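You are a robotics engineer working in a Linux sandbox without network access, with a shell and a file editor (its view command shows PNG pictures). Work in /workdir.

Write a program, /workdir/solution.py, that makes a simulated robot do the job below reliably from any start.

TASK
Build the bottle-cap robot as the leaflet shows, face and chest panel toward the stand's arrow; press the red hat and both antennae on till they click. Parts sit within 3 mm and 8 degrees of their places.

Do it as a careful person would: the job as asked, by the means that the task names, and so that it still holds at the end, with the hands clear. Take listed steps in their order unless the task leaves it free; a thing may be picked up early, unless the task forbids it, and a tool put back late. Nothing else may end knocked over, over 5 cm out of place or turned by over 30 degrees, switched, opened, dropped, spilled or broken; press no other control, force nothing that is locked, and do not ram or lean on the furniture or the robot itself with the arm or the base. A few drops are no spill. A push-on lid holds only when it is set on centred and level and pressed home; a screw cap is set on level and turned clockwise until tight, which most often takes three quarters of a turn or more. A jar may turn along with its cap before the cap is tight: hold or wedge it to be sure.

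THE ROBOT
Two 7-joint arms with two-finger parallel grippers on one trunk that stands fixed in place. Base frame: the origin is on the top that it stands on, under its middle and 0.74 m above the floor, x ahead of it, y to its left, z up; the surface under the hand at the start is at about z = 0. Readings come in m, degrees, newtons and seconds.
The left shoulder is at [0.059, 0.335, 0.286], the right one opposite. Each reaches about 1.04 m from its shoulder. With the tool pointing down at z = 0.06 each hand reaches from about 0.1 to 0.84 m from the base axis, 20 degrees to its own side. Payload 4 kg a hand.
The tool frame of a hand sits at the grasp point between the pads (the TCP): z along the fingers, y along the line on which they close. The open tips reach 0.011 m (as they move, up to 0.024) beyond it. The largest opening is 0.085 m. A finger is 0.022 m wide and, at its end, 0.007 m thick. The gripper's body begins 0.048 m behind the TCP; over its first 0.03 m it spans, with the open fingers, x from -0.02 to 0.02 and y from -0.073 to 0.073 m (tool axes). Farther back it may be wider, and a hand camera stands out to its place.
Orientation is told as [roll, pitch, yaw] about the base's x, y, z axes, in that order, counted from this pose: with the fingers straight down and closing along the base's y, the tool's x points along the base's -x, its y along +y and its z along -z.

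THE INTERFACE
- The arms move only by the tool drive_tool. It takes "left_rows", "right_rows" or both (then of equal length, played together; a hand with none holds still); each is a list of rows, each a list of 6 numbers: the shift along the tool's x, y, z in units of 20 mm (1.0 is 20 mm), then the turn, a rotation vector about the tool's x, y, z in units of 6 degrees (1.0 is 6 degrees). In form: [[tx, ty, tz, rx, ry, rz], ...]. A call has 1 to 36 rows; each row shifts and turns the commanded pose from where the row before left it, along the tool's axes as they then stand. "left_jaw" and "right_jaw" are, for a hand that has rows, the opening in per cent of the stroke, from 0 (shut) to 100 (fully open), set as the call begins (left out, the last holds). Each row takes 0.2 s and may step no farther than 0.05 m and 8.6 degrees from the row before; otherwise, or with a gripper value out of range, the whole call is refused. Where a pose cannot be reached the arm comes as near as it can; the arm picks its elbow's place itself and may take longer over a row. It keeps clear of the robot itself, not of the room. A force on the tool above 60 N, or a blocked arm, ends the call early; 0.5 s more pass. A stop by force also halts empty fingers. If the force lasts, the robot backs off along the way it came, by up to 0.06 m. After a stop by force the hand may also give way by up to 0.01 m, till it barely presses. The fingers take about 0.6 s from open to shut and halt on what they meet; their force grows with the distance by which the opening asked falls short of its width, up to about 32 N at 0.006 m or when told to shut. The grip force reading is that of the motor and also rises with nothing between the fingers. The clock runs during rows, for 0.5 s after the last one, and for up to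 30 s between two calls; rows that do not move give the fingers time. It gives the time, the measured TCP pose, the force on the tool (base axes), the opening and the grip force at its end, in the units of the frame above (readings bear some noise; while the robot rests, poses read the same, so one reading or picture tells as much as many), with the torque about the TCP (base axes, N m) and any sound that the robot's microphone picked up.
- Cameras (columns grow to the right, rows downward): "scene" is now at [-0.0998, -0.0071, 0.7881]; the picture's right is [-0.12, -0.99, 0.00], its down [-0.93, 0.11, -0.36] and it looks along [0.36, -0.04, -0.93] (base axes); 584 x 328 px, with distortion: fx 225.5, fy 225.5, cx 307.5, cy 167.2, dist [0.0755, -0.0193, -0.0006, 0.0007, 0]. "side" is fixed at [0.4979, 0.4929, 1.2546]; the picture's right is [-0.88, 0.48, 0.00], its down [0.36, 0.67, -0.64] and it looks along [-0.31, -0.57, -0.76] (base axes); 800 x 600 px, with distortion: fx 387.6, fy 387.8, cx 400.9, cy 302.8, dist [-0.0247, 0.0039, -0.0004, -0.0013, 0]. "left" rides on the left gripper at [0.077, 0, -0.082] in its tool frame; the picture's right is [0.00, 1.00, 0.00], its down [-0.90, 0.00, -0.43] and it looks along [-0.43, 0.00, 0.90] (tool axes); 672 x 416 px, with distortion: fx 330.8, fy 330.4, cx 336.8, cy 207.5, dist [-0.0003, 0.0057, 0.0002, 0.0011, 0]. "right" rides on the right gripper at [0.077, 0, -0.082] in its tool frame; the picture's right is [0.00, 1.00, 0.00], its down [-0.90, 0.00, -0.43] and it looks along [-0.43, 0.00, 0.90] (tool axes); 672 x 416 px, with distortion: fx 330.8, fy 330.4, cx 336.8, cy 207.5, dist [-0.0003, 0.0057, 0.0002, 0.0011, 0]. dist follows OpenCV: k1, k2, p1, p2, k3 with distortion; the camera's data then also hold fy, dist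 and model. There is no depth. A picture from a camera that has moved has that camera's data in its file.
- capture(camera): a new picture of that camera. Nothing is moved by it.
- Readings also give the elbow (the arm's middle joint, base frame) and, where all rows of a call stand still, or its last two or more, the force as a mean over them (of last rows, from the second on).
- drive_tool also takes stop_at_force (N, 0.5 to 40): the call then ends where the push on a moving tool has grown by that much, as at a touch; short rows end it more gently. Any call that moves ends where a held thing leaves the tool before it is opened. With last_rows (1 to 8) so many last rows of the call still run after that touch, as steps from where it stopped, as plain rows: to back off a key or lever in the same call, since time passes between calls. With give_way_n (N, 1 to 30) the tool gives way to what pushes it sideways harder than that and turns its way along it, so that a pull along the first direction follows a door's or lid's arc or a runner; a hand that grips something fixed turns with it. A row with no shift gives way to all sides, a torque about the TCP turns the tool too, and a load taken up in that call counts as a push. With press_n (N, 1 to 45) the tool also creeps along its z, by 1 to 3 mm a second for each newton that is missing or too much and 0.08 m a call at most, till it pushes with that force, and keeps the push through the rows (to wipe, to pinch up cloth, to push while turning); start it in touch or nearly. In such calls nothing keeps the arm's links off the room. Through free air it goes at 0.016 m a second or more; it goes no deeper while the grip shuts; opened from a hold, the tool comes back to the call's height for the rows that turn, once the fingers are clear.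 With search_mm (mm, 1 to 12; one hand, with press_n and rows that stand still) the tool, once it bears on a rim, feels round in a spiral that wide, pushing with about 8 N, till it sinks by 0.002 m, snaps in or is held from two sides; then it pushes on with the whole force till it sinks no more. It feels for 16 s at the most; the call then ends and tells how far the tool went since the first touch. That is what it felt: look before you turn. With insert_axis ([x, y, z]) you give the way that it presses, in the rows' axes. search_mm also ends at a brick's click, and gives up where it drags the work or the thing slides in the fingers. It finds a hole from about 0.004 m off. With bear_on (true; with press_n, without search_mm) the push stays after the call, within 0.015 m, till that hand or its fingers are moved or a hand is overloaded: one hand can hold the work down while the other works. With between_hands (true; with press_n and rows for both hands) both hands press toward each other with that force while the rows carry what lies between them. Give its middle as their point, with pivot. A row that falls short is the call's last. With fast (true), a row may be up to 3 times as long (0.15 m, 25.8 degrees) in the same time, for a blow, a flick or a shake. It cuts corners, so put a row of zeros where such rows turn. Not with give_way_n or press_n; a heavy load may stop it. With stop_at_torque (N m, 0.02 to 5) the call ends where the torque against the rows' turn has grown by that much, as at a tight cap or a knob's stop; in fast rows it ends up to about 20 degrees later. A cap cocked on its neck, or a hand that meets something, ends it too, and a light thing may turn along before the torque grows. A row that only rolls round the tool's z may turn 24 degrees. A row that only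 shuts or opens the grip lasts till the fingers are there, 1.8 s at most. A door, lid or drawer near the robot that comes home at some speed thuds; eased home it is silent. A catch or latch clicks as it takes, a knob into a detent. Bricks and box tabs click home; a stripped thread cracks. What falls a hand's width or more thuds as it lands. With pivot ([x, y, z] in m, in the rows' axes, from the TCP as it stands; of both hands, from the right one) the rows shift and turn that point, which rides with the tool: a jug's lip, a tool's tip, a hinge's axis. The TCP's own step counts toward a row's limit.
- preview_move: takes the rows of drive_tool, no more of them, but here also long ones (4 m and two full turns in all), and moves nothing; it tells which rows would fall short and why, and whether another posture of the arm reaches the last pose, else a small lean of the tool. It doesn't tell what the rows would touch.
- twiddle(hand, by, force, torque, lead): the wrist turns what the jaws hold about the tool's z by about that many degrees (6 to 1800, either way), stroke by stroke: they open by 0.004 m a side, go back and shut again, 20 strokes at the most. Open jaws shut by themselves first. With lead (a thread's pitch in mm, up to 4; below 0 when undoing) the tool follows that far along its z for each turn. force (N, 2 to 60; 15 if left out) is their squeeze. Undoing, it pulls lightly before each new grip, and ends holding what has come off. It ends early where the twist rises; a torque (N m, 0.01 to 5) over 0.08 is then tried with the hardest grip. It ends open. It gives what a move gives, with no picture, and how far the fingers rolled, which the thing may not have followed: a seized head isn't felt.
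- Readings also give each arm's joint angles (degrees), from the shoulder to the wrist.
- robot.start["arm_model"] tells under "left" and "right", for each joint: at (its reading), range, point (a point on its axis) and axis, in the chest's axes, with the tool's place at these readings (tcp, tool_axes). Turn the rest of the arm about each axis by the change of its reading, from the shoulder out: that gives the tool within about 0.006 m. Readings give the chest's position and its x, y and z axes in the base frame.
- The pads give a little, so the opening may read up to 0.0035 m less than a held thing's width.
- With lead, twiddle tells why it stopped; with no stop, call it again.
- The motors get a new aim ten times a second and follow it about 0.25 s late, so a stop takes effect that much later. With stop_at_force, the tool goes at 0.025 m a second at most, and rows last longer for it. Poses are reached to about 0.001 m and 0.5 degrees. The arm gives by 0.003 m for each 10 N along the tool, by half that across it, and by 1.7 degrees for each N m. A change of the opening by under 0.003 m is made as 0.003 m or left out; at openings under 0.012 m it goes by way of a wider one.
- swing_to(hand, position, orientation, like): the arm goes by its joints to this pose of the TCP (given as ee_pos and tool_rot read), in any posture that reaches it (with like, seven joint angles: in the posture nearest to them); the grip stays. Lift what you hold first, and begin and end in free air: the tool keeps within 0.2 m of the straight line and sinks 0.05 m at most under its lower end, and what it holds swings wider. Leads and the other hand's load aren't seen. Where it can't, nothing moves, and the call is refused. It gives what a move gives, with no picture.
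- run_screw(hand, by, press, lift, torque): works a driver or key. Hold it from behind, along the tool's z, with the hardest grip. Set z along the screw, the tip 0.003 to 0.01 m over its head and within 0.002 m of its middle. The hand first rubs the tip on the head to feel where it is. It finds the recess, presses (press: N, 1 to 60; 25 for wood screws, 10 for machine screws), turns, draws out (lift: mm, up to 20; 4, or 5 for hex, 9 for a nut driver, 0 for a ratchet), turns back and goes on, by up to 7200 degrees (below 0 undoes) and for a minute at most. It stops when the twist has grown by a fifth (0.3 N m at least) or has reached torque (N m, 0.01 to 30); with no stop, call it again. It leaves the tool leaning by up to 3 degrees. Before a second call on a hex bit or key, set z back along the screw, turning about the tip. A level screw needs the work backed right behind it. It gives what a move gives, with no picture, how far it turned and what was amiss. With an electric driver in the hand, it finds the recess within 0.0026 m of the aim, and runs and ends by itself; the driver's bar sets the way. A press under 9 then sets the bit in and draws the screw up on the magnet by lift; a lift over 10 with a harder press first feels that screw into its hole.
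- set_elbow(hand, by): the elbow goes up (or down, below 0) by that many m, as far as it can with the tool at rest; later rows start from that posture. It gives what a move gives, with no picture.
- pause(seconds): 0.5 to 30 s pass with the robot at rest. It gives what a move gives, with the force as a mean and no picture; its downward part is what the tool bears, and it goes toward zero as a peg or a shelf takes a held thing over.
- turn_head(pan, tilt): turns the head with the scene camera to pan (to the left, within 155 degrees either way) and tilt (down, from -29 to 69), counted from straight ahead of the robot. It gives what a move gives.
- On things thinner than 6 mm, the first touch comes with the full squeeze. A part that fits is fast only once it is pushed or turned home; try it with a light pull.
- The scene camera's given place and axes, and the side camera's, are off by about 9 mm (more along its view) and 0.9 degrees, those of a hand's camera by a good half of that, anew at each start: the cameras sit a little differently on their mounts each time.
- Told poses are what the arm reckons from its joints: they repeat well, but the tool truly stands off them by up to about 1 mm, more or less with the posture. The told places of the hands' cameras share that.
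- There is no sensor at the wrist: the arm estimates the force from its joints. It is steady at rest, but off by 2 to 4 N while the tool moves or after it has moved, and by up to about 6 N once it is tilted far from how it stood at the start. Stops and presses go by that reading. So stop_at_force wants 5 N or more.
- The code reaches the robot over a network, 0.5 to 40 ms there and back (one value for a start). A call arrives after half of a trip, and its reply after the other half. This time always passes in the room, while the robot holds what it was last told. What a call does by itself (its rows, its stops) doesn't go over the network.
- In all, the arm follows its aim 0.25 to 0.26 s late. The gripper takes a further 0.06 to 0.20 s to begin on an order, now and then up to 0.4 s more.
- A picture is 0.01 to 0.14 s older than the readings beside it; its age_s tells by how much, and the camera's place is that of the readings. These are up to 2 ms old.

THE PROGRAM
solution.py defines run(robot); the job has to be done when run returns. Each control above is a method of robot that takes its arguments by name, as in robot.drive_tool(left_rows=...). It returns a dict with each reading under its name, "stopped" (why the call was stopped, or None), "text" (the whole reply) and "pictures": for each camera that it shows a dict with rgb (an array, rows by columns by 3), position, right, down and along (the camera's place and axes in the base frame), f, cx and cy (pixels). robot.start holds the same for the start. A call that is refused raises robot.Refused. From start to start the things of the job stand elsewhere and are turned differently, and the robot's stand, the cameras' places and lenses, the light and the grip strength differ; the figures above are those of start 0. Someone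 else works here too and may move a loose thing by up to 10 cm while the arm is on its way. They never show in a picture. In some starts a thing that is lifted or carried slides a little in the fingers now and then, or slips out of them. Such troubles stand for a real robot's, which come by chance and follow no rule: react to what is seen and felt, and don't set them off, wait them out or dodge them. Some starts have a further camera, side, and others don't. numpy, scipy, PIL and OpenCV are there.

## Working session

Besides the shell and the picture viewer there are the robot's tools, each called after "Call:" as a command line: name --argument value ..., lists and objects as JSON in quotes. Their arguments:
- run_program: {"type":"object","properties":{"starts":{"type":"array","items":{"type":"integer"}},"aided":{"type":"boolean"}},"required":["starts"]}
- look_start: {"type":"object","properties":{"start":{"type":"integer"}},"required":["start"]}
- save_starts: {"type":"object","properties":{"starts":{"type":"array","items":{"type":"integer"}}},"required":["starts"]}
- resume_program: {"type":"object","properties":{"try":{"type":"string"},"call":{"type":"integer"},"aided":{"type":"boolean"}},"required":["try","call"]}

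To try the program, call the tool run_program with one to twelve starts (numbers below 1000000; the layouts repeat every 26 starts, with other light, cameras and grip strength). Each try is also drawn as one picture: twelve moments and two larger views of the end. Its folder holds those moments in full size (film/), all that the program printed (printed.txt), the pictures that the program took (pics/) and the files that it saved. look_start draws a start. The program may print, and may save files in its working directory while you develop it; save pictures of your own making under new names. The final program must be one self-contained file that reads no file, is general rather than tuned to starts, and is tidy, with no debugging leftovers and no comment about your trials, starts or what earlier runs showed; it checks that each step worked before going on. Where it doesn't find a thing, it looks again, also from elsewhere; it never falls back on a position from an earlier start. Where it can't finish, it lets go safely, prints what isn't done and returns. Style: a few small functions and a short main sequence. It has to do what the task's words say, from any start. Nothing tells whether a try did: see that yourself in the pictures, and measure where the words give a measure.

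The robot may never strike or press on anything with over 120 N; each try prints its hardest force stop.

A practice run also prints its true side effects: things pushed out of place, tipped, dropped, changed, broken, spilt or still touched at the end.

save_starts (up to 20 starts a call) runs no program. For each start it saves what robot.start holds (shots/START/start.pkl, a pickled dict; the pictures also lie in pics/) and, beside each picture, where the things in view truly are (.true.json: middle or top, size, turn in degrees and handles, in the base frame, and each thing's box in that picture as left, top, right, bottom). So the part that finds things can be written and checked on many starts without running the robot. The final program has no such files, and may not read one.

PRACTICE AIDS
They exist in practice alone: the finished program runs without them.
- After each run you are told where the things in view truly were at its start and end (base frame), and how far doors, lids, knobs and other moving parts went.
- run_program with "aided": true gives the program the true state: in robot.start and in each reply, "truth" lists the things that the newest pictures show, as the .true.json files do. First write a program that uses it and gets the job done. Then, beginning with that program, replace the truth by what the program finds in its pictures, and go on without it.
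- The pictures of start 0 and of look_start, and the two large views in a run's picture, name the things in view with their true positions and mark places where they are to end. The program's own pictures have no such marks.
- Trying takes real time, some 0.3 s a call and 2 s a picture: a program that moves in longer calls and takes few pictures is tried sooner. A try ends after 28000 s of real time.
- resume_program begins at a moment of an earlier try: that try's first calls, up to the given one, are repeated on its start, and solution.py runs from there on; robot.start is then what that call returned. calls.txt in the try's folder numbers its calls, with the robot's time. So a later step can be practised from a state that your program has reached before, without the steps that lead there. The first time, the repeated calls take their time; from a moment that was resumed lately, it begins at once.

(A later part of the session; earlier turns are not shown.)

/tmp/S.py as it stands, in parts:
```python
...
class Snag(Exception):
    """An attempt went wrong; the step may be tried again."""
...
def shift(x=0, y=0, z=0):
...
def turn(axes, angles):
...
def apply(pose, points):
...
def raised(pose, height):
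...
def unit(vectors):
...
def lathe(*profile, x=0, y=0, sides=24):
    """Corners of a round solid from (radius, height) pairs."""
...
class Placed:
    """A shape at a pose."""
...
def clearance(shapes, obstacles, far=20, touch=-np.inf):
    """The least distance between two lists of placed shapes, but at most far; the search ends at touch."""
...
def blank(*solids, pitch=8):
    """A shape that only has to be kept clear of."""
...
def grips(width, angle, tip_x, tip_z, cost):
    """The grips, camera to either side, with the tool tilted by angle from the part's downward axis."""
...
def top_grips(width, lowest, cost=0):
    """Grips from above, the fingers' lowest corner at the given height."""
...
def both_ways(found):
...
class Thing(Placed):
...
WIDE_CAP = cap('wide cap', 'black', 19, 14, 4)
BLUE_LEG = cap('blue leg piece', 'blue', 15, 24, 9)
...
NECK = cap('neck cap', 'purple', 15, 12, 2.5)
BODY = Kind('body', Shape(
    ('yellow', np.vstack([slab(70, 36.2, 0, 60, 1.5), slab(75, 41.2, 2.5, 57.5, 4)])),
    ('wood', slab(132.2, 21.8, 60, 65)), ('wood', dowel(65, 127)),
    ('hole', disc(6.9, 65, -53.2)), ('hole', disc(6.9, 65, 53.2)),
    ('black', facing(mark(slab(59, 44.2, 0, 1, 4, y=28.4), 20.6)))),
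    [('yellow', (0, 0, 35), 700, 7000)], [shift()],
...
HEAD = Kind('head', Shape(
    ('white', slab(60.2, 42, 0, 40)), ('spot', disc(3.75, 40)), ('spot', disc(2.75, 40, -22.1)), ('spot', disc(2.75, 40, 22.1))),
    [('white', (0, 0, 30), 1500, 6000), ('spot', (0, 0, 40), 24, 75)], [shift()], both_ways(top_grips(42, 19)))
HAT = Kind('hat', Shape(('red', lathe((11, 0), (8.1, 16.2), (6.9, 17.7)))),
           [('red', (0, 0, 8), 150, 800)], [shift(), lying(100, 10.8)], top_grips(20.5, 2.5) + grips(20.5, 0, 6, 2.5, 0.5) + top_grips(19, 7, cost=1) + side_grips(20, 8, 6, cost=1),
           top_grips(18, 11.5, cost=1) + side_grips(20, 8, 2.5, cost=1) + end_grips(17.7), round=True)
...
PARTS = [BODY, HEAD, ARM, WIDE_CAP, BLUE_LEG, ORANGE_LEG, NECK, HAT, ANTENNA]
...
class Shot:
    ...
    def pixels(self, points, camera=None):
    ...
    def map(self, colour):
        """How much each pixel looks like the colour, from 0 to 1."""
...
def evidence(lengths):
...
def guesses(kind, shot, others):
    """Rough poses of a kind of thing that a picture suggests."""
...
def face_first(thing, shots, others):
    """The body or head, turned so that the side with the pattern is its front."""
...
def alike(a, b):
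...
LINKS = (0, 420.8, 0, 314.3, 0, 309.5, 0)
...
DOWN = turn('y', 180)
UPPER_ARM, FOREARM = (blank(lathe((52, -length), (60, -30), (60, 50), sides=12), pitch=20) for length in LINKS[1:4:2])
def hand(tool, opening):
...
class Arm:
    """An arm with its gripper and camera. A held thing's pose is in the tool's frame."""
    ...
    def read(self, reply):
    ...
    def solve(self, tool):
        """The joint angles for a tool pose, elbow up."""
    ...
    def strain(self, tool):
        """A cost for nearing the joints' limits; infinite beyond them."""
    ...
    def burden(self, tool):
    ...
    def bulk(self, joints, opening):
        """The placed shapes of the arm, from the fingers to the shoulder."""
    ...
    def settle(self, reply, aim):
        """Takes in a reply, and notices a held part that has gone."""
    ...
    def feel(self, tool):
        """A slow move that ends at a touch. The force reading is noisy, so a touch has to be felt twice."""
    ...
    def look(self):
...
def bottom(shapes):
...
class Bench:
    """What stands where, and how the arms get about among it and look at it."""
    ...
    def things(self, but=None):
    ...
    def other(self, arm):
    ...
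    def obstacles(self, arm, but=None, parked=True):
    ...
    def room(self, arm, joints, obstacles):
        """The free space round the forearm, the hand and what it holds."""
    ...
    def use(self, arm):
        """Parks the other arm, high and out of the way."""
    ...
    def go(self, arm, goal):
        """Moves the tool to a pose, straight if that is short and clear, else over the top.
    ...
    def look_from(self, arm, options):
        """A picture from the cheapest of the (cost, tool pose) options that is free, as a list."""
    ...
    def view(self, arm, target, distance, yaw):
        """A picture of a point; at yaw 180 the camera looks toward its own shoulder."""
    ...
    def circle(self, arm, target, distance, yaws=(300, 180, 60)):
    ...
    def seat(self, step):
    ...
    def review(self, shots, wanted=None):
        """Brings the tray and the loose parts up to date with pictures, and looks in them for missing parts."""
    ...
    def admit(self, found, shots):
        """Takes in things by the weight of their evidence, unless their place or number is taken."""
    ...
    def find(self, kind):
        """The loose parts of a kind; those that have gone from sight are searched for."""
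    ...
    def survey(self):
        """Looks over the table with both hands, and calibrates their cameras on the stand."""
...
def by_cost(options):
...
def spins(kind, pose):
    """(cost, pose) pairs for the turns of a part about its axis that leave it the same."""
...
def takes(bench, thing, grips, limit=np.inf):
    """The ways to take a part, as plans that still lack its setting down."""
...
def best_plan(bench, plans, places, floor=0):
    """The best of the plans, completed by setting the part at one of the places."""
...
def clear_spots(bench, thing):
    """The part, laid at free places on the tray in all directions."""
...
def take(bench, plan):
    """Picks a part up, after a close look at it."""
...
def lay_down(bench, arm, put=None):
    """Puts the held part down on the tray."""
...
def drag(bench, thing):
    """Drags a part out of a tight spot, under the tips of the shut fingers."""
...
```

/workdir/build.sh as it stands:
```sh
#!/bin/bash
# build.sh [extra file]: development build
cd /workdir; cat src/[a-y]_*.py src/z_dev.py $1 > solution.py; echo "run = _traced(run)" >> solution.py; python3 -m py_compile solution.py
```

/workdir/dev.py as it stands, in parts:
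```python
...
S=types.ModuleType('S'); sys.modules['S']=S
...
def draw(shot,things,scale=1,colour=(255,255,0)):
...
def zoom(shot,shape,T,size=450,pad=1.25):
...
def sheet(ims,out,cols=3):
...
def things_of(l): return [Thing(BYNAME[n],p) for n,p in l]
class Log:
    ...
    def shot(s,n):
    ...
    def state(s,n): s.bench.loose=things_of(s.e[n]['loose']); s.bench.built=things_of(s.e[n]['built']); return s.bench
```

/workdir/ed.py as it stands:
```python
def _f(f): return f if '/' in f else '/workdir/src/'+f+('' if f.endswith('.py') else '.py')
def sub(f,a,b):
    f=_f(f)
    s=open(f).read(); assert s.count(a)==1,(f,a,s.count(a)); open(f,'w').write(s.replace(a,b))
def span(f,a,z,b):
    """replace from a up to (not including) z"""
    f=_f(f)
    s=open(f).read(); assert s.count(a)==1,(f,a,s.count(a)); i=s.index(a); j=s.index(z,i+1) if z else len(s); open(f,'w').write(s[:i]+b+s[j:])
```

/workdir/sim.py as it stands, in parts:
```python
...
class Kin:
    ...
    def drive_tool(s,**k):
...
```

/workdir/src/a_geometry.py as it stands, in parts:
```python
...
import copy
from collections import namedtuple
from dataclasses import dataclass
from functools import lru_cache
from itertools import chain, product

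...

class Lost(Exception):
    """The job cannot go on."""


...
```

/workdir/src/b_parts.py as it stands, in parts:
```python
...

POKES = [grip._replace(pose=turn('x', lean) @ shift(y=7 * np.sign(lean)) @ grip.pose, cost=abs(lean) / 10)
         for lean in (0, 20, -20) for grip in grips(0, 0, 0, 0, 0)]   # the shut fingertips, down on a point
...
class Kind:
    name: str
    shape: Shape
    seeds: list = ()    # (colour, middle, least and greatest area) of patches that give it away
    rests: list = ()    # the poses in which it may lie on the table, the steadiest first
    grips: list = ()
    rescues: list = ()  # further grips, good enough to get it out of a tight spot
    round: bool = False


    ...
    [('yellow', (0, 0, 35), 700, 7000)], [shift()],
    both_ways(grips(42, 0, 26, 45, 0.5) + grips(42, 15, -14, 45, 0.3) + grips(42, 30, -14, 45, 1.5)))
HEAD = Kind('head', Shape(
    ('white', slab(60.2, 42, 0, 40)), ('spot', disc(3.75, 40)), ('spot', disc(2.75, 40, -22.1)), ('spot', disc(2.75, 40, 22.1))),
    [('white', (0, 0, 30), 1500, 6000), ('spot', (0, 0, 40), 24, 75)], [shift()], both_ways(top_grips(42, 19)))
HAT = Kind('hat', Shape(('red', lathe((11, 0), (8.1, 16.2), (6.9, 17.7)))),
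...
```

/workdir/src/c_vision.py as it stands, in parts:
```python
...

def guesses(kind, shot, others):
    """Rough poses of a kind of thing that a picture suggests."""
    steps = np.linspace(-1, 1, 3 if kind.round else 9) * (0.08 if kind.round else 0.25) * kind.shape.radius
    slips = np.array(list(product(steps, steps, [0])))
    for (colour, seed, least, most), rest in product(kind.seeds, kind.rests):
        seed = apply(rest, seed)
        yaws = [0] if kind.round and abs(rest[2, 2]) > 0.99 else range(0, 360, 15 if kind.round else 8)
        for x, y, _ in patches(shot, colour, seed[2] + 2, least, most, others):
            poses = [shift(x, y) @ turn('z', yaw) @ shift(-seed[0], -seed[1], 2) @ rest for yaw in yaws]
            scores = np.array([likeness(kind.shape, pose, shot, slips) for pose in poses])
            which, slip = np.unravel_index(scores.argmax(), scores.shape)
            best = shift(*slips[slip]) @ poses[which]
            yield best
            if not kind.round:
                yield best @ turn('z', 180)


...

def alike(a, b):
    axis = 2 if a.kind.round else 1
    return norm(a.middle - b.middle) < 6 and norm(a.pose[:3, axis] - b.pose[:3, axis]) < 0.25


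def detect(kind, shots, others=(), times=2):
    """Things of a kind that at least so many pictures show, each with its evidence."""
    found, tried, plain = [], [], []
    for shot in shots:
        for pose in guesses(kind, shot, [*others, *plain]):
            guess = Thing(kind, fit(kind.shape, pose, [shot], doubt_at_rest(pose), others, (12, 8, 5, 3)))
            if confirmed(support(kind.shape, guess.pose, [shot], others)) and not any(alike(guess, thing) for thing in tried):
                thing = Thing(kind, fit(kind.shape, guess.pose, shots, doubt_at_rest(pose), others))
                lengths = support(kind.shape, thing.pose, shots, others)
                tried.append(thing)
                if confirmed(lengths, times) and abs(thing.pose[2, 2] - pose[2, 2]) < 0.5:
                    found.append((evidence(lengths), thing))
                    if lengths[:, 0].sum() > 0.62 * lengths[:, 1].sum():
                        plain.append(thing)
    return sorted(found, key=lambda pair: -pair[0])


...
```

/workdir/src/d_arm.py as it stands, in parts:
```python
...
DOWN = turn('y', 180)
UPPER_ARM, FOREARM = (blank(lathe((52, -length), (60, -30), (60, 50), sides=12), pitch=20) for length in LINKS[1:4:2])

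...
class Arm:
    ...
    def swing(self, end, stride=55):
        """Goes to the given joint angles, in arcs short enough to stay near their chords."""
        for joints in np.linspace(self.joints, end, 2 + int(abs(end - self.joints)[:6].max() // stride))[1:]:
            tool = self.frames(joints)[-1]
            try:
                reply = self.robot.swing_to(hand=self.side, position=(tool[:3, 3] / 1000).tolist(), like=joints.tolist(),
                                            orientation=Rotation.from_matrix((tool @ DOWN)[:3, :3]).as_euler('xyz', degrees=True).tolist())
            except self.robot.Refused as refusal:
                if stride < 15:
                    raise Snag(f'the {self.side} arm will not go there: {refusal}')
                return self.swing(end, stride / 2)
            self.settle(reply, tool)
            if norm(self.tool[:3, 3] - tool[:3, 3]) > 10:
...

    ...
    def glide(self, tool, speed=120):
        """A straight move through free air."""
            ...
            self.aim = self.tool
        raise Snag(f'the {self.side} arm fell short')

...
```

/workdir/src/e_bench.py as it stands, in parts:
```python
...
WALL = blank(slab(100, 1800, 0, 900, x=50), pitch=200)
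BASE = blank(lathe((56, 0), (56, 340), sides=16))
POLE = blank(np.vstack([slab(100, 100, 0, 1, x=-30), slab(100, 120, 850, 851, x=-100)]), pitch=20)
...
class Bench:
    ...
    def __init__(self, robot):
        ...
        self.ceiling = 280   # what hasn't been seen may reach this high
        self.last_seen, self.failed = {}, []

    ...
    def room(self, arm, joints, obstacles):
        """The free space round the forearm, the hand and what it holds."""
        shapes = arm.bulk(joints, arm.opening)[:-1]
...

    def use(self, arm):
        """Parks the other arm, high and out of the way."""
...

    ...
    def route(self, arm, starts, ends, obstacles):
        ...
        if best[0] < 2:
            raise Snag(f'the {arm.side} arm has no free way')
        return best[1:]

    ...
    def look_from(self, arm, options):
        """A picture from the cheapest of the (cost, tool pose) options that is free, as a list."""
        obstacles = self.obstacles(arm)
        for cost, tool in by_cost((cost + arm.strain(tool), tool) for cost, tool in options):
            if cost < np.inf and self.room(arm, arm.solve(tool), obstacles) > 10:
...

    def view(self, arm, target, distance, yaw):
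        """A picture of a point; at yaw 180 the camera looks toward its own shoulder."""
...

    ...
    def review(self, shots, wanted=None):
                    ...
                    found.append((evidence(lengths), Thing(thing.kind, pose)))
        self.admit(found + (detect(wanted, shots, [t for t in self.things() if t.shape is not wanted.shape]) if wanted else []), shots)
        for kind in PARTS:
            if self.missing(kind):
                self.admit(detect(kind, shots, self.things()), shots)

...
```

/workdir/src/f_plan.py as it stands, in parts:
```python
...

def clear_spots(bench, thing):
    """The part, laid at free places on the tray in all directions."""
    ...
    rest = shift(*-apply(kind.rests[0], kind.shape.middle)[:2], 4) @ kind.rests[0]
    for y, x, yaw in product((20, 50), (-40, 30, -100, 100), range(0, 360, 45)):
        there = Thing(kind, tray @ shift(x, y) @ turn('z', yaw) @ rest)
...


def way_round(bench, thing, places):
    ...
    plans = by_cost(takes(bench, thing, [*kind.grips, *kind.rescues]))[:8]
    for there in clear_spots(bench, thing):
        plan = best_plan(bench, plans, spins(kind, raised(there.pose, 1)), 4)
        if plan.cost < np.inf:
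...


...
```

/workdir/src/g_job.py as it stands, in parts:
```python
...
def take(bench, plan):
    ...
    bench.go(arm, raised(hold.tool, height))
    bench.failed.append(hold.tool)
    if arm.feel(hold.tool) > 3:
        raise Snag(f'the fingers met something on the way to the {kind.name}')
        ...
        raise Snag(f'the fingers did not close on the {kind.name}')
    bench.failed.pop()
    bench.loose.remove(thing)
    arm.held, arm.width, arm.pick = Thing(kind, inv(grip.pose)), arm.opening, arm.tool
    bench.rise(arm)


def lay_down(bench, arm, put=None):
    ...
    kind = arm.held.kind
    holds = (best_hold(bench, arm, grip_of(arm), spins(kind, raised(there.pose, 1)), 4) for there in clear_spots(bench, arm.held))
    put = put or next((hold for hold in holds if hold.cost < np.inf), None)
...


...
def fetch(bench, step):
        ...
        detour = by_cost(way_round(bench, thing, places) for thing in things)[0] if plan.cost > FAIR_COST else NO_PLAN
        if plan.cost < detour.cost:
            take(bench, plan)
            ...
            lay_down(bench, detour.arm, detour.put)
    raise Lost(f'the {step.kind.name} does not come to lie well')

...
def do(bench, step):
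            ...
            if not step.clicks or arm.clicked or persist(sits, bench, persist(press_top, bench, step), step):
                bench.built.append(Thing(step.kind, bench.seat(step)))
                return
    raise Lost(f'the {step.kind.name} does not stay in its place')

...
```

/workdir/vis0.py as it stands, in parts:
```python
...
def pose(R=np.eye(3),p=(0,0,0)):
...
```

```bash
cd /workdir && python3 - <<'EOF'
from dev import *
ims=[]
for r in ('016_start8','016_start12','016_start17','016_start18','016_start19','016_start20','016_start21','016_start22','016_start24','016_start25','016_start11','015_start9'):
    L=Log(r); best=None
    for n,e in enumerate(L.e):
        if 'take' in e['stack'] and 'circle' in e['stack']:
            h=[t for t in things_of(e['loose']) if t.kind is HEAD]
            if h and not any(t.kind is BODY for t in things_of(e['loose'])):
                cam=(e['tool']@e['mount'])[:3,3]; v=unit(apply(h[0].back,cam))
                if best is None or v[1]<best[0]: best=(v[1],n,h[0])
    s=L.shot(best[1]); c=s.pixels(best[2].middle); ims.append(cv2.getRectSubPix(draw(s,[],2),(220,220),tuple(map(float,c*2))))
sheet(ims,'v/a.png',6)
EOF
```

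```text
(no output)
```

View /workdir/v/a.png

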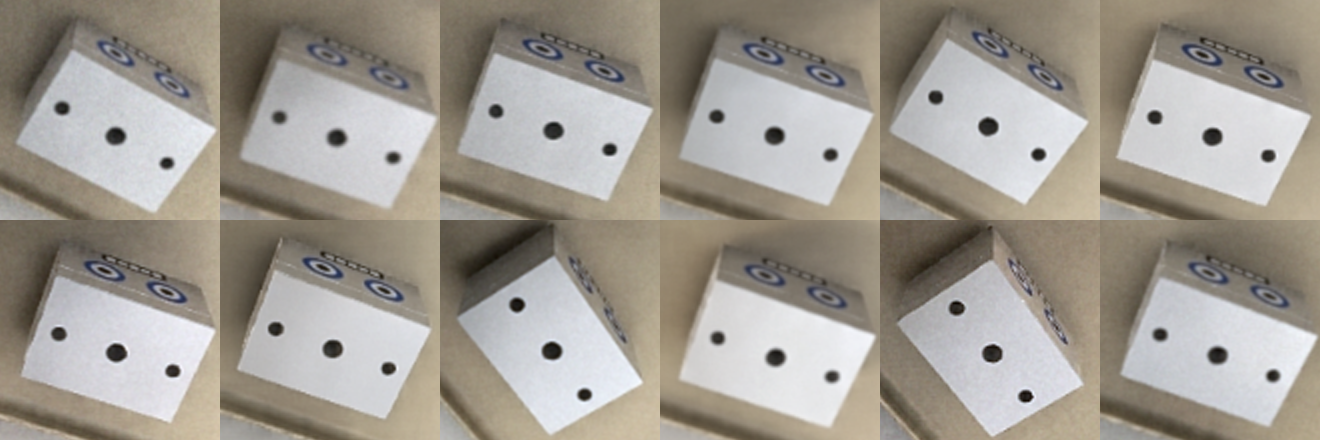

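```bash
cd /workdir && cp -r src src_016 && python3 - <<'EOF'
from ed import *
# exceptions
sub('a_geometry', '''class Lost(Exception):''', '''class Barred(Snag):
    """The arm cannot get to a pose."""


class Lost(Exception):''')
sub('a_geometry', "from collections import namedtuple\n", "from collections import namedtuple\nfrom contextlib import suppress\n")
sub('a_geometry', "from itertools import chain, product", "from itertools import chain, islice, product")
sub('d_arm', "raise Snag(f'the {self.side} arm will not go there", "raise Barred(f'the {self.side} arm will not go there")
sub('d_arm', "raise Snag(f'the {self.side} arm fell short')", "raise Barred(f'the {self.side} arm fell short')")
sub('e_bench', "raise Snag(f'the {arm.side} arm has no free way')", "raise Barred(f'the {arm.side} arm has no free way')")
span('e_bench', "        obstacles = self.obstacles(arm)\n        for cost, tool in by_cost((cost + arm.strain", "    def view(", '''        obstacles, options = self.obstacles(arm), by_cost((cost + arm.strain(tool), tool) for cost, tool in options)
        free = (tool for cost, tool in options if cost < np.inf and self.room(arm, arm.solve(tool), obstacles) > 10)
        for tool in islice(free, 2):
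            with suppress(Barred):
                self.go(self.use(arm), tool)
                return [arm.look()]
        return []

''')
# elbow against the wall
sub('d_arm', "UPPER_ARM, FOREARM = (blank(lathe((52, -length), (60, -30), (60, 50), sides=12), pitch=20) for length in LINKS[1:4:2])",
 "UPPER_ARM = blank(lathe((52, -LINKS[1]), (76, -30), (76, 50), sides=12), pitch=20)\nFOREARM = blank(lathe((52, -LINKS[3]), (60, -30), (60, 50), sides=12), pitch=20)")
span('e_bench', '        """The free space round the forearm', "    def use(", '''        """The free space round the arm and what it holds."""
        *shapes, upper_arm = arm.bulk(joints, arm.opening)
        shapes += arm.burden(shapes[0].pose)
        return min(clearance(shapes, obstacles, 16, 0), clearance([upper_arm], [self.wall], 16), bottom(shapes) - self.ceiling + 10)

''')
sub('e_bench', "BASE = blank(lathe((56, 0), (56, 340), sides=16))", "BASE = blank(lathe((62, 0), (62, 340), sides=16))")
# a failed approach counts against the grip
sub('g_job', "    bench.failed.append(hold.tool)\n    if arm.feel(hold.tool) > 3:", "    if arm.feel(hold.tool) > 3:")
sub('g_job', "    bench.failed.pop()\n    bench.loose.remove(thing)\n", "    bench.loose.remove(thing)\n    bench.lifted = kind\n")
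span('g_job', "        if plan.cost < detour.cost:", "    raise Lost(f'the {step.kind.name} does not come", '''        best = by_cost([detour, plan])[0]
        if best.cost == np.inf:
            drag(bench, things[0])
            continue
        try:
            take(bench, best)
        except Snag:
            bench.failed.append(best.take.tool)
            raise
        if best is plan:
            return plan.arm
        lay_down(bench, detour.arm, detour.put)
''')
sub('g_job', "                bench.built.append(Thing(step.kind, bench.seat(step)))\n", "                bench.built.append(Thing(step.kind, bench.seat(step)))\n                bench.lifted = None\n")
sub('e_bench', "self.last_seen, self.failed = {}, []", "self.last_seen, self.failed, self.lifted = {}, [], None")
# fallen parts
sub('b_parts', "    round: bool = False\n", '''    falls: list = ()    # further ways up in which it may land
    round: bool = False

    def landings(self):
        """The poses that it may be in after a fall, flat or leaning on something."""
        leans = [turn('xy', angles) for angles in ((0, 0), (15, 0), (-15, 0), (0, 15), (0, -15))]
        poses = [lean @ pose for pose in [*self.rests, *self.falls] for lean in leans]
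        return [raised(pose, -Placed(self.shape, pose).low[2]) for pose in poses] if self.falls else self.rests
''')
sub('b_parts', "POKES = [", '''def tipping_grips(width, height, spin):
    """Slanting grips about the middle of a box, to turn it upright."""
    found = [grip for a in np.radians((45, 60, 135)) for grip in grips(width, np.degrees(a), 8 * np.sin(a), height - 8 * np.cos(a), 1)]
    return both_ways([grip._replace(pose=turn('z', spin) @ grip.pose) for grip in found])


POKES = [''')
sub('b_parts', "grips(42, 30, -14, 45, 1.5)))", "grips(42, 30, -14, 45, 1.5)),\n    tipping_grips(75, 30, 90), [turn('x', 90), turn('x', -90)])")
sub('b_parts', "('spot', (0, 0, 40), 24, 75)], [shift()], both_ways(top_grips(42, 19)))",
 "('spot', (0, 0, 40), 24, 75), ('blue', (13.5, -21, 21), 60, 220)], [shift()],\n    both_ways(top_grips(42, 19)), tipping_grips(42, 20, 0) + tipping_grips(60, 20, 90), [turn('x', -90), turn('y', 90), turn('x', 180)])")
sub('c_vision', "def guesses(kind, shot, others):", "def guesses(kind, rests, shot, others):")
sub('c_vision', "product(kind.seeds, kind.rests)", "product(kind.seeds, rests)")
sub('c_vision', "                yield best @ turn('z', 180)\n", "                yield shift(*2 * apply(best, kind.shape.middle)[:2]) @ turn('z', 180) @ best\n")
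span('c_vision', "def alike(a, b):", "    found, tried, plain", '''def alike(a, b):
    axes = [2] if a.kind.round else [1, 2]
    return norm(a.middle - b.middle) < 6 and norm(a.pose[:3, axes] - b.pose[:3, axes], axis=0).max() < 0.25


def detect(kind, shots, others=(), times=2, fallen=False):
    """Things of a kind that at least so many pictures show, each with its evidence."""
''')
sub('c_vision', "guesses(kind, shot, [*others, *plain])", "guesses(kind, kind.landings() if fallen else kind.rests, shot, [*others, *plain])")
sub('e_bench', "        self.admit(found + (detect(wanted, shots, [t for t in self.things() if t.shape is not wanted.shape]) if wanted else []), shots)\n",
 "        if wanted:\n            found += detect(wanted, shots, [t for t in self.things() if t.shape is not wanted.shape], fallen=wanted is self.lifted)\n        self.admit(found, shots)\n")
sub('e_bench', "self.admit(detect(kind, shots, self.things()), shots)", "self.admit(detect(kind, shots, self.things(), fallen=kind is self.lifted), shots)")
span('f_plan', "def clear_spots", "    for y, x, yaw", '''def clear_spots(bench, thing, rest):
    """The part, laid at free places on the tray in all directions."""
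    kind, tray = thing.kind, bench.scenery[0].pose
    laid = Placed(kind.shape, rest)
    rest = shift(*-laid.middle[:2], 4 - laid.low[2]) @ rest
''')
sub('f_plan', "    for there in clear_spots(bench, thing):\n", "    upside_down = thing.pose[2, 2] * kind.rests[0][2, 2] < -0.7\n    for there in clear_spots(bench, thing, [*kind.rests, *kind.falls][int(upside_down)]):\n")
sub('g_job', "for there in clear_spots(bench, arm.held))", "for there in clear_spots(bench, arm.held, kind.rests[0]))")
open('t34.py','w').write('''from dev import *
for k in PARTS:
    print(k.name,[round(Placed(k.shape,r).low[2],1) for r in k.rests],[round(clearance(hand(g.pose,g.width+2),[Placed(k.shape,np.eye(4))],9),1) for g in k.rescues][:24] if not k.round else '')
L=Log('016_start23'); b=L.state(109); ims=[]
for ns in ((108,109,110),(111,112,113),(114,115,116),(117,118,119)):
    sh=[L.shot(n) for n in ns]; t=time.time(); f=detect(HEAD,sh,b.things(),fallen=True); print(ns,'%.1fs'%(time.time()-t))
    for e,th in f[:5]: print('   %.1f'%e,th.middle,th.pose[2,:3],th.pose[:3,2])
    if f:
        th=face_first(f[0][1],sh,b.things()); print('face',-th.pose[:3,1]); ims+=[zoom(s,th.shape,th.pose,300,1.5) for s in sh]
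sheet(ims,'v/a.png',6)
''')
EOF
./build.sh; OMP_NUM_THREADS=1 python3 t34.py
```

```text
body [np.float64(0.0)] [np.float64(-1.5), np.float64(-1.5), np.float64(1.0), np.float64(1.0), np.float64(1.0), np.float64(1.0), np.float64(-1.5), np.float64(-1.5), np.float64(1.0), np.float64(1.0), np.float64(1.0), np.float64(1.0)]
head [np.float64(0.0)] [np.float64(1.0), np.float64(1.0), np.float64(1.0), np.float64(1.0), np.float64(1.0), np.float64(1.0), np.float64(1.0), np.float64(1.0), np.float64(1.0), np.float64(1.0), np.float64(1.0), np.float64(1.0), np.float64(0.9), np.float64(0.9), np.float64(0.9), np.float64(0.9), np.float64(0.9), np.float64(0.9), np.float64(0.9), np.float64(0.9), np.float64(0.9), np.float64(0.9), np.float64(0.9), np.float64(0.9)]
arm [np.float64(-0.5), np.float64(0.1), np.float64(0.0)] 
wide cap [np.float64(0.0), np.float64(-0.1)] 
blue leg piece [np.float64(0.0), np.float64(-0.1)] 
orange leg piece [np.float64(0.0), np.float64(-0.1)] 
neck cap [np.float64(0.0), np.float64(-0.1)] 
hat [np.float64(0.0), np.float64(-0.1)] 
antenna [np.float64(-0.0), np.float64(-5.2), np.float64(-2.2)] 
(108, 109, 110) 32.9s
   5.9 [ 374.03 -553.44   28.08] [ 0.01 -0.95  0.32] [ 0.95 -0.01  0.32]
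   5.4 [ 373.95 -553.46   28.08] [-0.01 -0.95 -0.32] [-0.95  0.01 -0.32]
   3.9 [ 373.98 -553.5    28.98] [-0.01 -0.34  0.94] [-0.34  0.02  0.94]
   3.9 [ 373.99 -553.5    28.96] [0.01 0.34 0.94] [-0.34  0.02  0.94]
   0.7 [ 370.81 -542.48   14.16] [-0.99 -0.03 -0.1 ] [-0.99  0.02 -0.1 ]
face [-0.32  0.01  0.95]
(111, 112, 113) 32.2s
   4.9 [ 375.55 -553.24   28.39] [-0.   -0.95  0.32] [ 0.95 -0.02  0.32]
   4.3 [ 375.37 -553.19   28.21] [ 0.01 -0.95 -0.32] [-0.95  0.02 -0.32]
   3.5 [ 375.4  -553.24   28.12] [-0.01  0.34 -0.94] [ 0.34 -0.02 -0.94]
   3.3 [ 375.4  -553.29   28.3 ] [ 0.01 -0.33 -0.94] [ 0.33 -0.02 -0.94]
   2.4 [ 375.36 -553.26   28.17] [0.01 0.34 0.94] [-0.34  0.02  0.94]
face [-0.32  0.    0.95]
(114, 115, 116) 15.3s
   5.9 [ 373.86 -551.68   28.02] [-0.01 -0.94  0.33] [ 0.94 -0.03  0.33]
   5.4 [ 373.77 -551.69   28.01] [ 0.01 -0.94 -0.33] [-0.94  0.03 -0.33]
   4.9 [ 374.45 -551.9    29.63] [ 0.    0.36 -0.93] [ 0.36 -0.01 -0.93]
   4.9 [ 374.45 -551.9    29.62] [-0.   -0.36 -0.93] [ 0.36 -0.01 -0.93]
face [-0.33  0.    0.94]
(117, 118, 119) 26.1s
   5.2 [ 373.69 -555.11   29.04] [ 0.01 -0.95  0.3 ] [ 0.95 -0.02  0.3 ]
   3.4 [ 373.91 -555.17   29.42] [-0.01  0.3  -0.95] [ 0.3  -0.02 -0.95]
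   3.3 [ 373.94 -555.17   29.46] [ 0.01 -0.3  -0.95] [ 0.3  -0.02 -0.95]
   1.7 [ 373.92 -555.17   29.56] [-0.01 -0.3   0.95] [-0.3   0.01  0.95]
   1.4 [ 373.54 -553.88   31.91] [-0.13 -0.28 -0.95] [ 0.28  0.12 -0.95]
face [-0.3   0.01  0.95]
```

```bash
cd /workdir && python3 - <<'EOF'
from ed import *
sub('b_parts','tipping_grips(75, 30, 90)','tipping_grips(75, 25, 90)')
open('/tmp/exp.py','w').write('''
def _tip(b, kind, rest, lift=1):
    thing = b.find(kind)[0]
    plans = by_cost(takes(b, thing, [*kind.grips, *kind.rescues]))
    plan = next(p for there in clear_spots(b, thing, rest) for p in [best_plan(b, plans, spins(kind, raised(there.pose, lift)), 4)] if p.cost < np.inf)
    take(b, plan); lay_down(b, plan.arm, plan.put)
    return plan.arm, b.loose[-1]
def run(robot):
    b = Bench(robot); b.survey()
    for kind in (WIDE_CAP, BLUE_LEG, NECK, HAT):
        arm, t = _tip(b, kind, kind.rests[1])
        for a in (0, 180):
            v = t.pose[:3, 2] * (1 if a else -1); yaw = np.degrees(np.arctan2(-v[1], -v[0]))
            opts = []
            for lean in (25, 10, 0):
                tool = turn('z', yaw + 180) @ turn('y', lean) @ DOWN
                tool[:3, 3] = t.middle - apply(tool @ arm.mount, (0, 0, 190)); opts.append((-lean, tool))
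            b.look_from(arm, opts)
        b.review(b.circle(arm, t.middle, 220), kind)
''')
EOF
./build.sh /tmp/exp.py
```

```text
(no output)
```

Call:
run_program --starts '[10]'

```text
start 10: the program ran to its end; ended at 122 s after 66 calls; force stops 0; side effects: none; picture: runs/017_start10/film.png
truly, at the start (base frame, m): robot stand middle [0.256, -0.214, 0.051], turned 20.0 degrees; wide bottle cap middle [0.327, -0.009, 0.011], turned -89.0 degrees; blue leg piece middle [0.23, -0.016, 0.016], turned -89.0 degrees; orange leg piece middle [0.225, 0.194, 0.016], turned -89.0 degrees; robot arm middle [0.242, -0.369, 0.035], turned -93.0 degrees; wide bottle cap middle [0.326, 0.071, 0.011], turned -89.0 degrees; blue leg piece middle [0.226, 0.124, 0.016], turned -89.0 degrees; orange leg piece middle [0.228, 0.054, 0.016], turned -89.0 degrees; robot body middle [0.343, -0.427, 0.067], turned -93.0 degrees; bottle cap middle [0.323, 0.161, 0.01], turned -89.0 degrees; robot head middle [0.336, -0.574, 0.024], turned -93.0 degrees; toothpaste cap middle [0.272, -0.511, 0.013], turned 176.0 degrees; robot leaflet middle [0.55, -0.515, 0.133], turned -88.0 degrees; teal painting t-shirt middle [0.513, -0.08, 0.037], its own corners (two of the hem, then the upper outer ends) [[0.433, -0.079, 0.002], [0.507, -0.068, 0.001], [0.562, -0.173, 0.001], [0.459, 0.003, 0.001]], the middle of its top edge [0.597, -0.093, 0.005], 19% lying open; grey parts tray middle [0.277, 0.09, 0.007], turned -89.0 degrees; beige parts tray middle [0.292, -0.486, 0.014], turned -93.0 degrees
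truly, at the end (base frame, m): robot stand middle [0.256, -0.214, 0.051], turned 20.0 degrees; wide bottle cap middle [0.327, -0.009, 0.011], turned -89.0 degrees; blue leg piece middle [0.23, -0.016, 0.016], turned -89.0 degrees; orange leg piece middle [0.225, 0.194, 0.016], turned -89.0 degrees; robot arm middle [0.242, -0.369, 0.035], turned -93.0 degrees; wide bottle cap middle [0.326, 0.071, 0.011], turned -89.0 degrees; blue leg piece middle [0.226, 0.124, 0.016], turned -89.0 degrees; orange leg piece middle [0.228, 0.054, 0.016], turned -89.0 degrees; robot arm middle [0.187, -0.586, 0.02], turned 93.0 degrees; robot body middle [0.343, -0.427, 0.067], turned -93.0 degrees; bottle cap middle [0.323, 0.161, 0.01], turned -89.0 degrees; robot head middle [0.336, -0.574, 0.024], turned -93.0 degrees; antenna middle [0.255, -0.588, 0.01], turned 44.0 degrees; antenna middle [0.206, -0.468, 0.01], turned 94.0 degrees; toothpaste cap middle [0.272, -0.511, 0.013], turned 176.0 degrees; grey parts tray middle [0.277, 0.09, 0.007], turned -89.0 degrees
EXCEPTION
```

```bash
cd /workdir && tail -4 runs/017_start10/log.txt | cut -c1-200; sed -n 40,70p t26.py; cat > t35.py <<'EOF'
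from dev import *
L=Log('017_start10'); b=L.state(len(L.e)-1); b.ceiling=14
for k in (WIDE_CAP,BLUE_LEG,NECK,HAT):
    th=[t for t in b.loose if t.kind is k]; print(k.name,len(th))
    if not th: continue
    plans=by_cost(takes(b,th[0],[*k.grips,*k.rescues])); print(len(plans),sorted({round(np.degrees(np.arccos(-p.take.tool[2,2]))) for p in plans}))
    sp=list(clear_spots(b,th[0],k.rests[1])); print(len(sp),[round(best_plan(b,plans,spins(k,raised(s.pose,1)),4).cost,1) for s in sp[:8]])
EOF
python3 t35.py
```

```text
    plan = next(p for there in clear_spots(b, thing, rest) for p in [best_plan(b, plans, spins(kind, raised(there.pose, lift)), 4)] if p.cost < np.inf)
StopIteration

[66 122s #18] END cpu 29 pictures 18
            else: b.built.append(Thing(step.kind,b.seat(step)))
        k=[t.kind for t in b.built].index(HEAD); b.move_built(k,b.built[k].pose@turn('z',10))
        S.Snag.__init__=lambda e,*a:Exception.__init__(e,*a) if 'face' in a[0] else init(e,*a)
        S.persist(S.square_head,b); S.persist(S.withdraw,b)
    except S.Lost as e:
        out.append('%d LOST %s'%(len(b.built),e)); pickle.dump(dict(i=i,loose=[(t.kind.name,t.pose) for t in b.loose],built=[(t.kind.name,t.pose) for t in b.built],tray=b.scenery[0].pose,wall=b.wall.pose,r=K.r),open('/tmp/lost_%s.pkl'%spec,'wb'))
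    except Exception: out.append(traceback.format_exc())
    import itertools
    return '%s t=%.0f cpu=%.0f '%(spec,K.t,time.time()-t0)+'; '.join(k+(' x%d'%n if n>1 else '') for k,g in itertools.groupby(out) for n in [len(list(g))])
if __name__=='__main__':
    with mp.Pool(int(os.environ.get('J',2)),maxtasksperchild=1) as p:
        for r in p.imap(job,sys.argv[1:]): print(r,flush=True)
wide cap 0
blue leg piece 0
neck cap 0
hat 0
```

```bash
cd /workdir && sed -i "s/L=Log('017_start10'); b=L.state(len(L.e)-1)/L=Log('015_start10'); b=L.state(19)/" t35.py && python3 t35.py
```

```text
wide cap 2
16 [0, 15, 25, 35]
2 [inf, inf]
blue leg piece 2
16 [0, 15, 25, 35]
0 []
neck cap 1
16 [0, 15, 25, 35]
2 [inf, inf]
hat 1
31 [0, 15, 25, 35]
8 [inf, inf, inf, inf, inf, inf, inf, inf]
```

```bash
cd /workdir && cat > /tmp/exp.py <<'EOF'
def _free(b, arm, p, z):
    opts = []
    for spin in range(0, 360, 30):
        t = shift(*p) @ turn('x', z) @ DOWN @ turn('z', spin); opts.append((arm.strain(t), t))
    return by_cost(opts)[0][1]
def run(robot):
    b = Bench(robot); b.survey(); right, left = b.arms
    for kind in (WIDE_CAP, BLUE_LEG, NECK, HEAD):
        thing = b.find(kind)[0]
        plan = by_cost([p for p in takes(b, thing, kind.grips)])[0]; plan = plan._replace(put=plan.take)
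        take(b, plan); arm = plan.arm; other = b.other(arm); s = 1 if arm is left else -1
        b.go(arm, _free(b, arm, (400, 80 * s, 380), -80 * s))
        b.go(other, _free(b, other, (400, -80 * s, 340), 80 * s)); other.look()
        b.use(arm); lay_down(b, arm, plan.take._replace(tool=arm.pick))
EOF
./build.sh /tmp/exp.py
```

```text
(no output)
```

Call:
run_program --starts '[10]'

```text
start 10: the program ran to its end; ended at 185 s after 86 calls; force stops 0; side effects: bot foot is still touched; picture: runs/018_start10/film.png
truly, at the start (base frame, m): robot stand middle [0.256, -0.214, 0.051], turned 20.0 degrees; wide bottle cap middle [0.327, -0.009, 0.011], turned -89.0 degrees; blue leg piece middle [0.23, -0.016, 0.016], turned -89.0 degrees; orange leg piece middle [0.225, 0.194, 0.016], turned -89.0 degrees; robot arm middle [0.242, -0.369, 0.035], turned -93.0 degrees; wide bottle cap middle [0.326, 0.071, 0.011], turned -89.0 degrees; blue leg piece middle [0.226, 0.124, 0.016], turned -89.0 degrees; orange leg piece middle [0.228, 0.054, 0.016], turned -89.0 degrees; robot body middle [0.343, -0.427, 0.067], turned -93.0 degrees; bottle cap middle [0.323, 0.161, 0.01], turned -89.0 degrees; robot head middle [0.336, -0.574, 0.024], turned -93.0 degrees; toothpaste cap middle [0.272, -0.511, 0.013], turned 176.0 degrees; robot leaflet middle [0.55, -0.515, 0.133], turned -88.0 degrees; teal painting t-shirt middle [0.513, -0.08, 0.037], its own corners (two of the hem, then the upper outer ends) [[0.433, -0.079, 0.002], [0.507, -0.068, 0.001], [0.562, -0.173, 0.001], [0.459, 0.003, 0.001]], the middle of its top edge [0.597, -0.093, 0.005], 19% lying open; grey parts tray middle [0.277, 0.09, 0.007], turned -89.0 degrees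; beige parts tray middle [0.292, -0.486, 0.014], turned -93.0 degrees
truly, at the end (base frame, m): robot stand middle [0.256, -0.214, 0.051], turned 20.0 degrees; wide bottle cap middle [0.399, -0.06, 0.377], turned -8.0 degrees; blue leg piece middle [0.23, -0.016, 0.016], turned -89.0 degrees; orange leg piece middle [0.225, 0.194, 0.016], turned -89.0 degrees; robot arm middle [0.242, -0.369, 0.035], turned -93.0 degrees; wide bottle cap middle [0.326, 0.071, 0.011], turned -89.0 degrees; blue leg piece middle [0.226, 0.124, 0.016], turned -89.0 degrees; orange leg piece middle [0.228, 0.054, 0.016], turned -89.0 degrees; robot arm middle [0.187, -0.586, 0.02], turned 93.0 degrees; robot body middle [0.343, -0.427, 0.067], turned -93.0 degrees; bottle cap middle [0.323, 0.161, 0.01], turned -89.0 degrees; robot head middle [0.336, -0.574, 0.024], turned -93.0 degrees; antenna middle [0.255, -0.588, 0.01], turned 44.0 degrees; antenna middle [0.206, -0.468, 0.01], turned 94.0 degrees; toothpaste cap middle [0.272, -0.511, 0.013], turned 176.0 degrees; teal painting t-shirt middle [0.513, -0.08, 0.037], its own corners (two of the hem, then the upper outer ends) [[0.433, -0.079, 0.002], [0.507, -0.068, 0.001], [0.562, -0.173, 0.001], [0.459, 0.003, 0.001]], the middle of its top edge [0.597, -0.093, 0.005], 19% lying open
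EXCEPTION
```

```bash
cd /workdir && tail -3 runs/018_start10/log.txt | cut -c1-200; sed -n 1,25p sim.py | cut -c1-220; cat > /tmp/exp.py <<'EOF'
def _free(b, arm, p, z):
    opts = []
    for spin in range(0, 360, 30):
        t = shift(*p) @ turn('x', z) @ DOWN @ turn('z', spin); opts.append((arm.strain(t), t))
    return by_cost(opts)[0][1]
def _show(b):
    right, left = b.arms
    for kind in (WIDE_CAP, BLUE_LEG, NECK, HEAD):
        thing = b.find(kind)[0]
        plan = by_cost([p for p in takes(b, thing, kind.grips)])[0]; plan = plan._replace(put=plan.take)
        take(b, plan); arm = plan.arm; other = b.other(arm); s = 1 if arm is left else -1
        b.go(arm, _free(b, arm, (330, 70 * s, 380), -80 * s))
        b.go(other, _free(b, other, (330, -70 * s, 380), 80 * s)); other.look()
        b.use(arm); lay_down(b, arm, plan.take._replace(tool=arm.pick))
def run(robot):
    b = Bench(robot); b.survey(); _show(b)
EOF
cat > t36.py <<'EOF'
from sim import *
exec(open('/tmp/exp.py').read(),S.__dict__)
L=Log('015_start10'); K=Kin(10); b=Bench(K); s=L.state(19); b.loose,b.built,b.scenery,b.ceiling=s.loose,s.built,s.scenery,14
S.Arm.look=lambda s:0; S.look_closely=lambda b,a,t,s:t
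def jaws(s,o):
    if o: s.held=None
    s.settle(K.drive_tool(**{s.side+'_rows':[],s.side+'_jaw':(o or getattr(s,'w',0))/.85}),s.aim)
S.Arm.jaws=jaws; take0=S.take
def take(b,plan): plan.arm.w=plan.grip.width; take0(b,plan); plan.arm.w=0; print(plan.thing.kind.name,plan.arm.side)
S.take=take
S._show(b)
EOF
python3 t36.py 2>&1 | tail -12
```

```text
<run_path>.Barred: the left arm has no free way

[86 186s #21] END cpu 33 pictures 21
"""kinematic stand-in for the robot (no pictures) to test routes and plans"""
from dev import *
from alltruth import truth
class Kin:
    class Refused(Exception): pass
    def __init__(s,i):
        s.start=pickle.load(open('shots/%d/start.pkl'%i,'rb')); s.r=dict(s.start); s.arms={k:Arm(s,k) for k in ('left','right')}; s.t=0
        s.pose={k:a.tool for k,a in s.arms.items()}
    def set(s,k,T,q=None):
        s.pose[k]=T; s.r=dict(s.r); s.r[k+'_ee_pos']=T[:3,3]/1000; s.r[k+'_tool_rot']=Rotation.from_matrix((T@DOWN)[:3,:3]).as_euler('xyz',degrees=True)
        s.r[k+'_joint angles']=s.arms[k].solve(T) if q is None else q; s.r['stopped']=None; return s.r
    def swing_to(s,hand,position,orientation,like):
        s.t+=1+abs(np.array(like)-s.r[hand+'_joint angles']).max()/20
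        return s.set(hand,shift(*1000*np.array(position))@turn('xyz',orientation)@DOWN,np.array(like))
    def drive_tool(s,**k):
        h='left' if 'left_rows' in k else 'right'; T=s.pose[h]
        for r in k[h+'_rows']: T=T@twist(np.array(r)*[20,20,20,6,6,6]); s.t+=.2
        if h+'_jaw' in k: s.r[h+'_opening']=k[h+'_jaw']*.00085
        s.t+=.5; return s.set(h,T)
    def pause(s,seconds): s.t+=seconds; s.r['stopped']=None; return s.r
    def capture(s,camera): return s.start
def true_things(i):
    out=[]
    for t in truth(i):
        if t['name'] in TRUE:
wide cap right
blue leg piece right
neck cap left
head right
```

```bash
cd /workdir && ./build.sh /tmp/exp.py
```

```text
(no output)
```

Call:
run_program --starts '[10]'

```text
start 10: the program ran to its end; ended at 393 s after 198 calls; force stops 0; side effects: none; picture: runs/019_start10/film.png
truly, at the start (base frame, m): robot stand middle [0.256, -0.214, 0.051], turned 20.0 degrees; wide bottle cap middle [0.327, -0.009, 0.011], turned -89.0 degrees; blue leg piece middle [0.23, -0.016, 0.016], turned -89.0 degrees; orange leg piece middle [0.225, 0.194, 0.016], turned -89.0 degrees; robot arm middle [0.242, -0.369, 0.035], turned -93.0 degrees; wide bottle cap middle [0.326, 0.071, 0.011], turned -89.0 degrees; blue leg piece middle [0.226, 0.124, 0.016], turned -89.0 degrees; orange leg piece middle [0.228, 0.054, 0.016], turned -89.0 degrees; robot body middle [0.343, -0.427, 0.067], turned -93.0 degrees; bottle cap middle [0.323, 0.161, 0.01], turned -89.0 degrees; robot head middle [0.336, -0.574, 0.024], turned -93.0 degrees; toothpaste cap middle [0.272, -0.511, 0.013], turned 176.0 degrees; robot leaflet middle [0.55, -0.515, 0.133], turned -88.0 degrees; teal painting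 t-shirt middle [0.513, -0.08, 0.037], its own corners (two of the hem, then the upper outer ends) [[0.433, -0.079, 0.002], [0.507, -0.068, 0.001], [0.562, -0.173, 0.001], [0.459, 0.003, 0.001]], the middle of its top edge [0.597, -0.093, 0.005], 19% lying open; grey parts tray middle [0.277, 0.09, 0.007], turned -89.0 degrees; beige parts tray middle [0.292, -0.486, 0.014], turned -93.0 degrees
truly, at the end (base frame, m): robot stand middle [0.256, -0.214, 0.051], turned 20.0 degrees; wide bottle cap middle [0.328, -0.009, 0.011], turned -90.0 degrees; blue leg piece middle [0.23, -0.016, 0.016], turned -89.0 degrees; orange leg piece middle [0.225, 0.194, 0.016], turned -89.0 degrees; robot arm middle [0.242, -0.369, 0.035], turned -93.0 degrees; wide bottle cap middle [0.326, 0.071, 0.011], turned -89.0 degrees; blue leg piece middle [0.225, 0.124, 0.016], turned -89.0 degrees; orange leg piece middle [0.228, 0.054, 0.016], turned -89.0 degrees; robot arm middle [0.187, -0.586, 0.02], turned 93.0 degrees; robot body middle [0.343, -0.427, 0.067], turned -93.0 degrees; bottle cap middle [0.324, 0.16, 0.01], turned -88.0 degrees; robot head middle [0.336, -0.574, 0.024], turned -92.0 degrees; antenna middle [0.255, -0.588, 0.01], turned 44.0 degrees; antenna middle [0.206, -0.468, 0.01], turned 94.0 degrees; toothpaste cap middle [0.272, -0.511, 0.013], turned 176.0 degrees; beige parts tray middle [0.292, -0.486, 0.014], turned -93.0 degrees
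```

```bash
cd /workdir && python3 - <<'EOF'
from dev import *
L=Log('019_start10'); ims=[]
for n,e in enumerate(L.e):
    if e['stack'][-1]=='_show':
        s=L.shot(n); c=s.pixels(np.array([330,60*(1 if e['side']=='right' else -1),377.])); ims.append(cv2.getRectSubPix(draw(s,[],2.5),(330,330),tuple(map(float,c*2.5))))
sheet(ims,'v/a.png',4)
EOF
```

```text
(no output)
```

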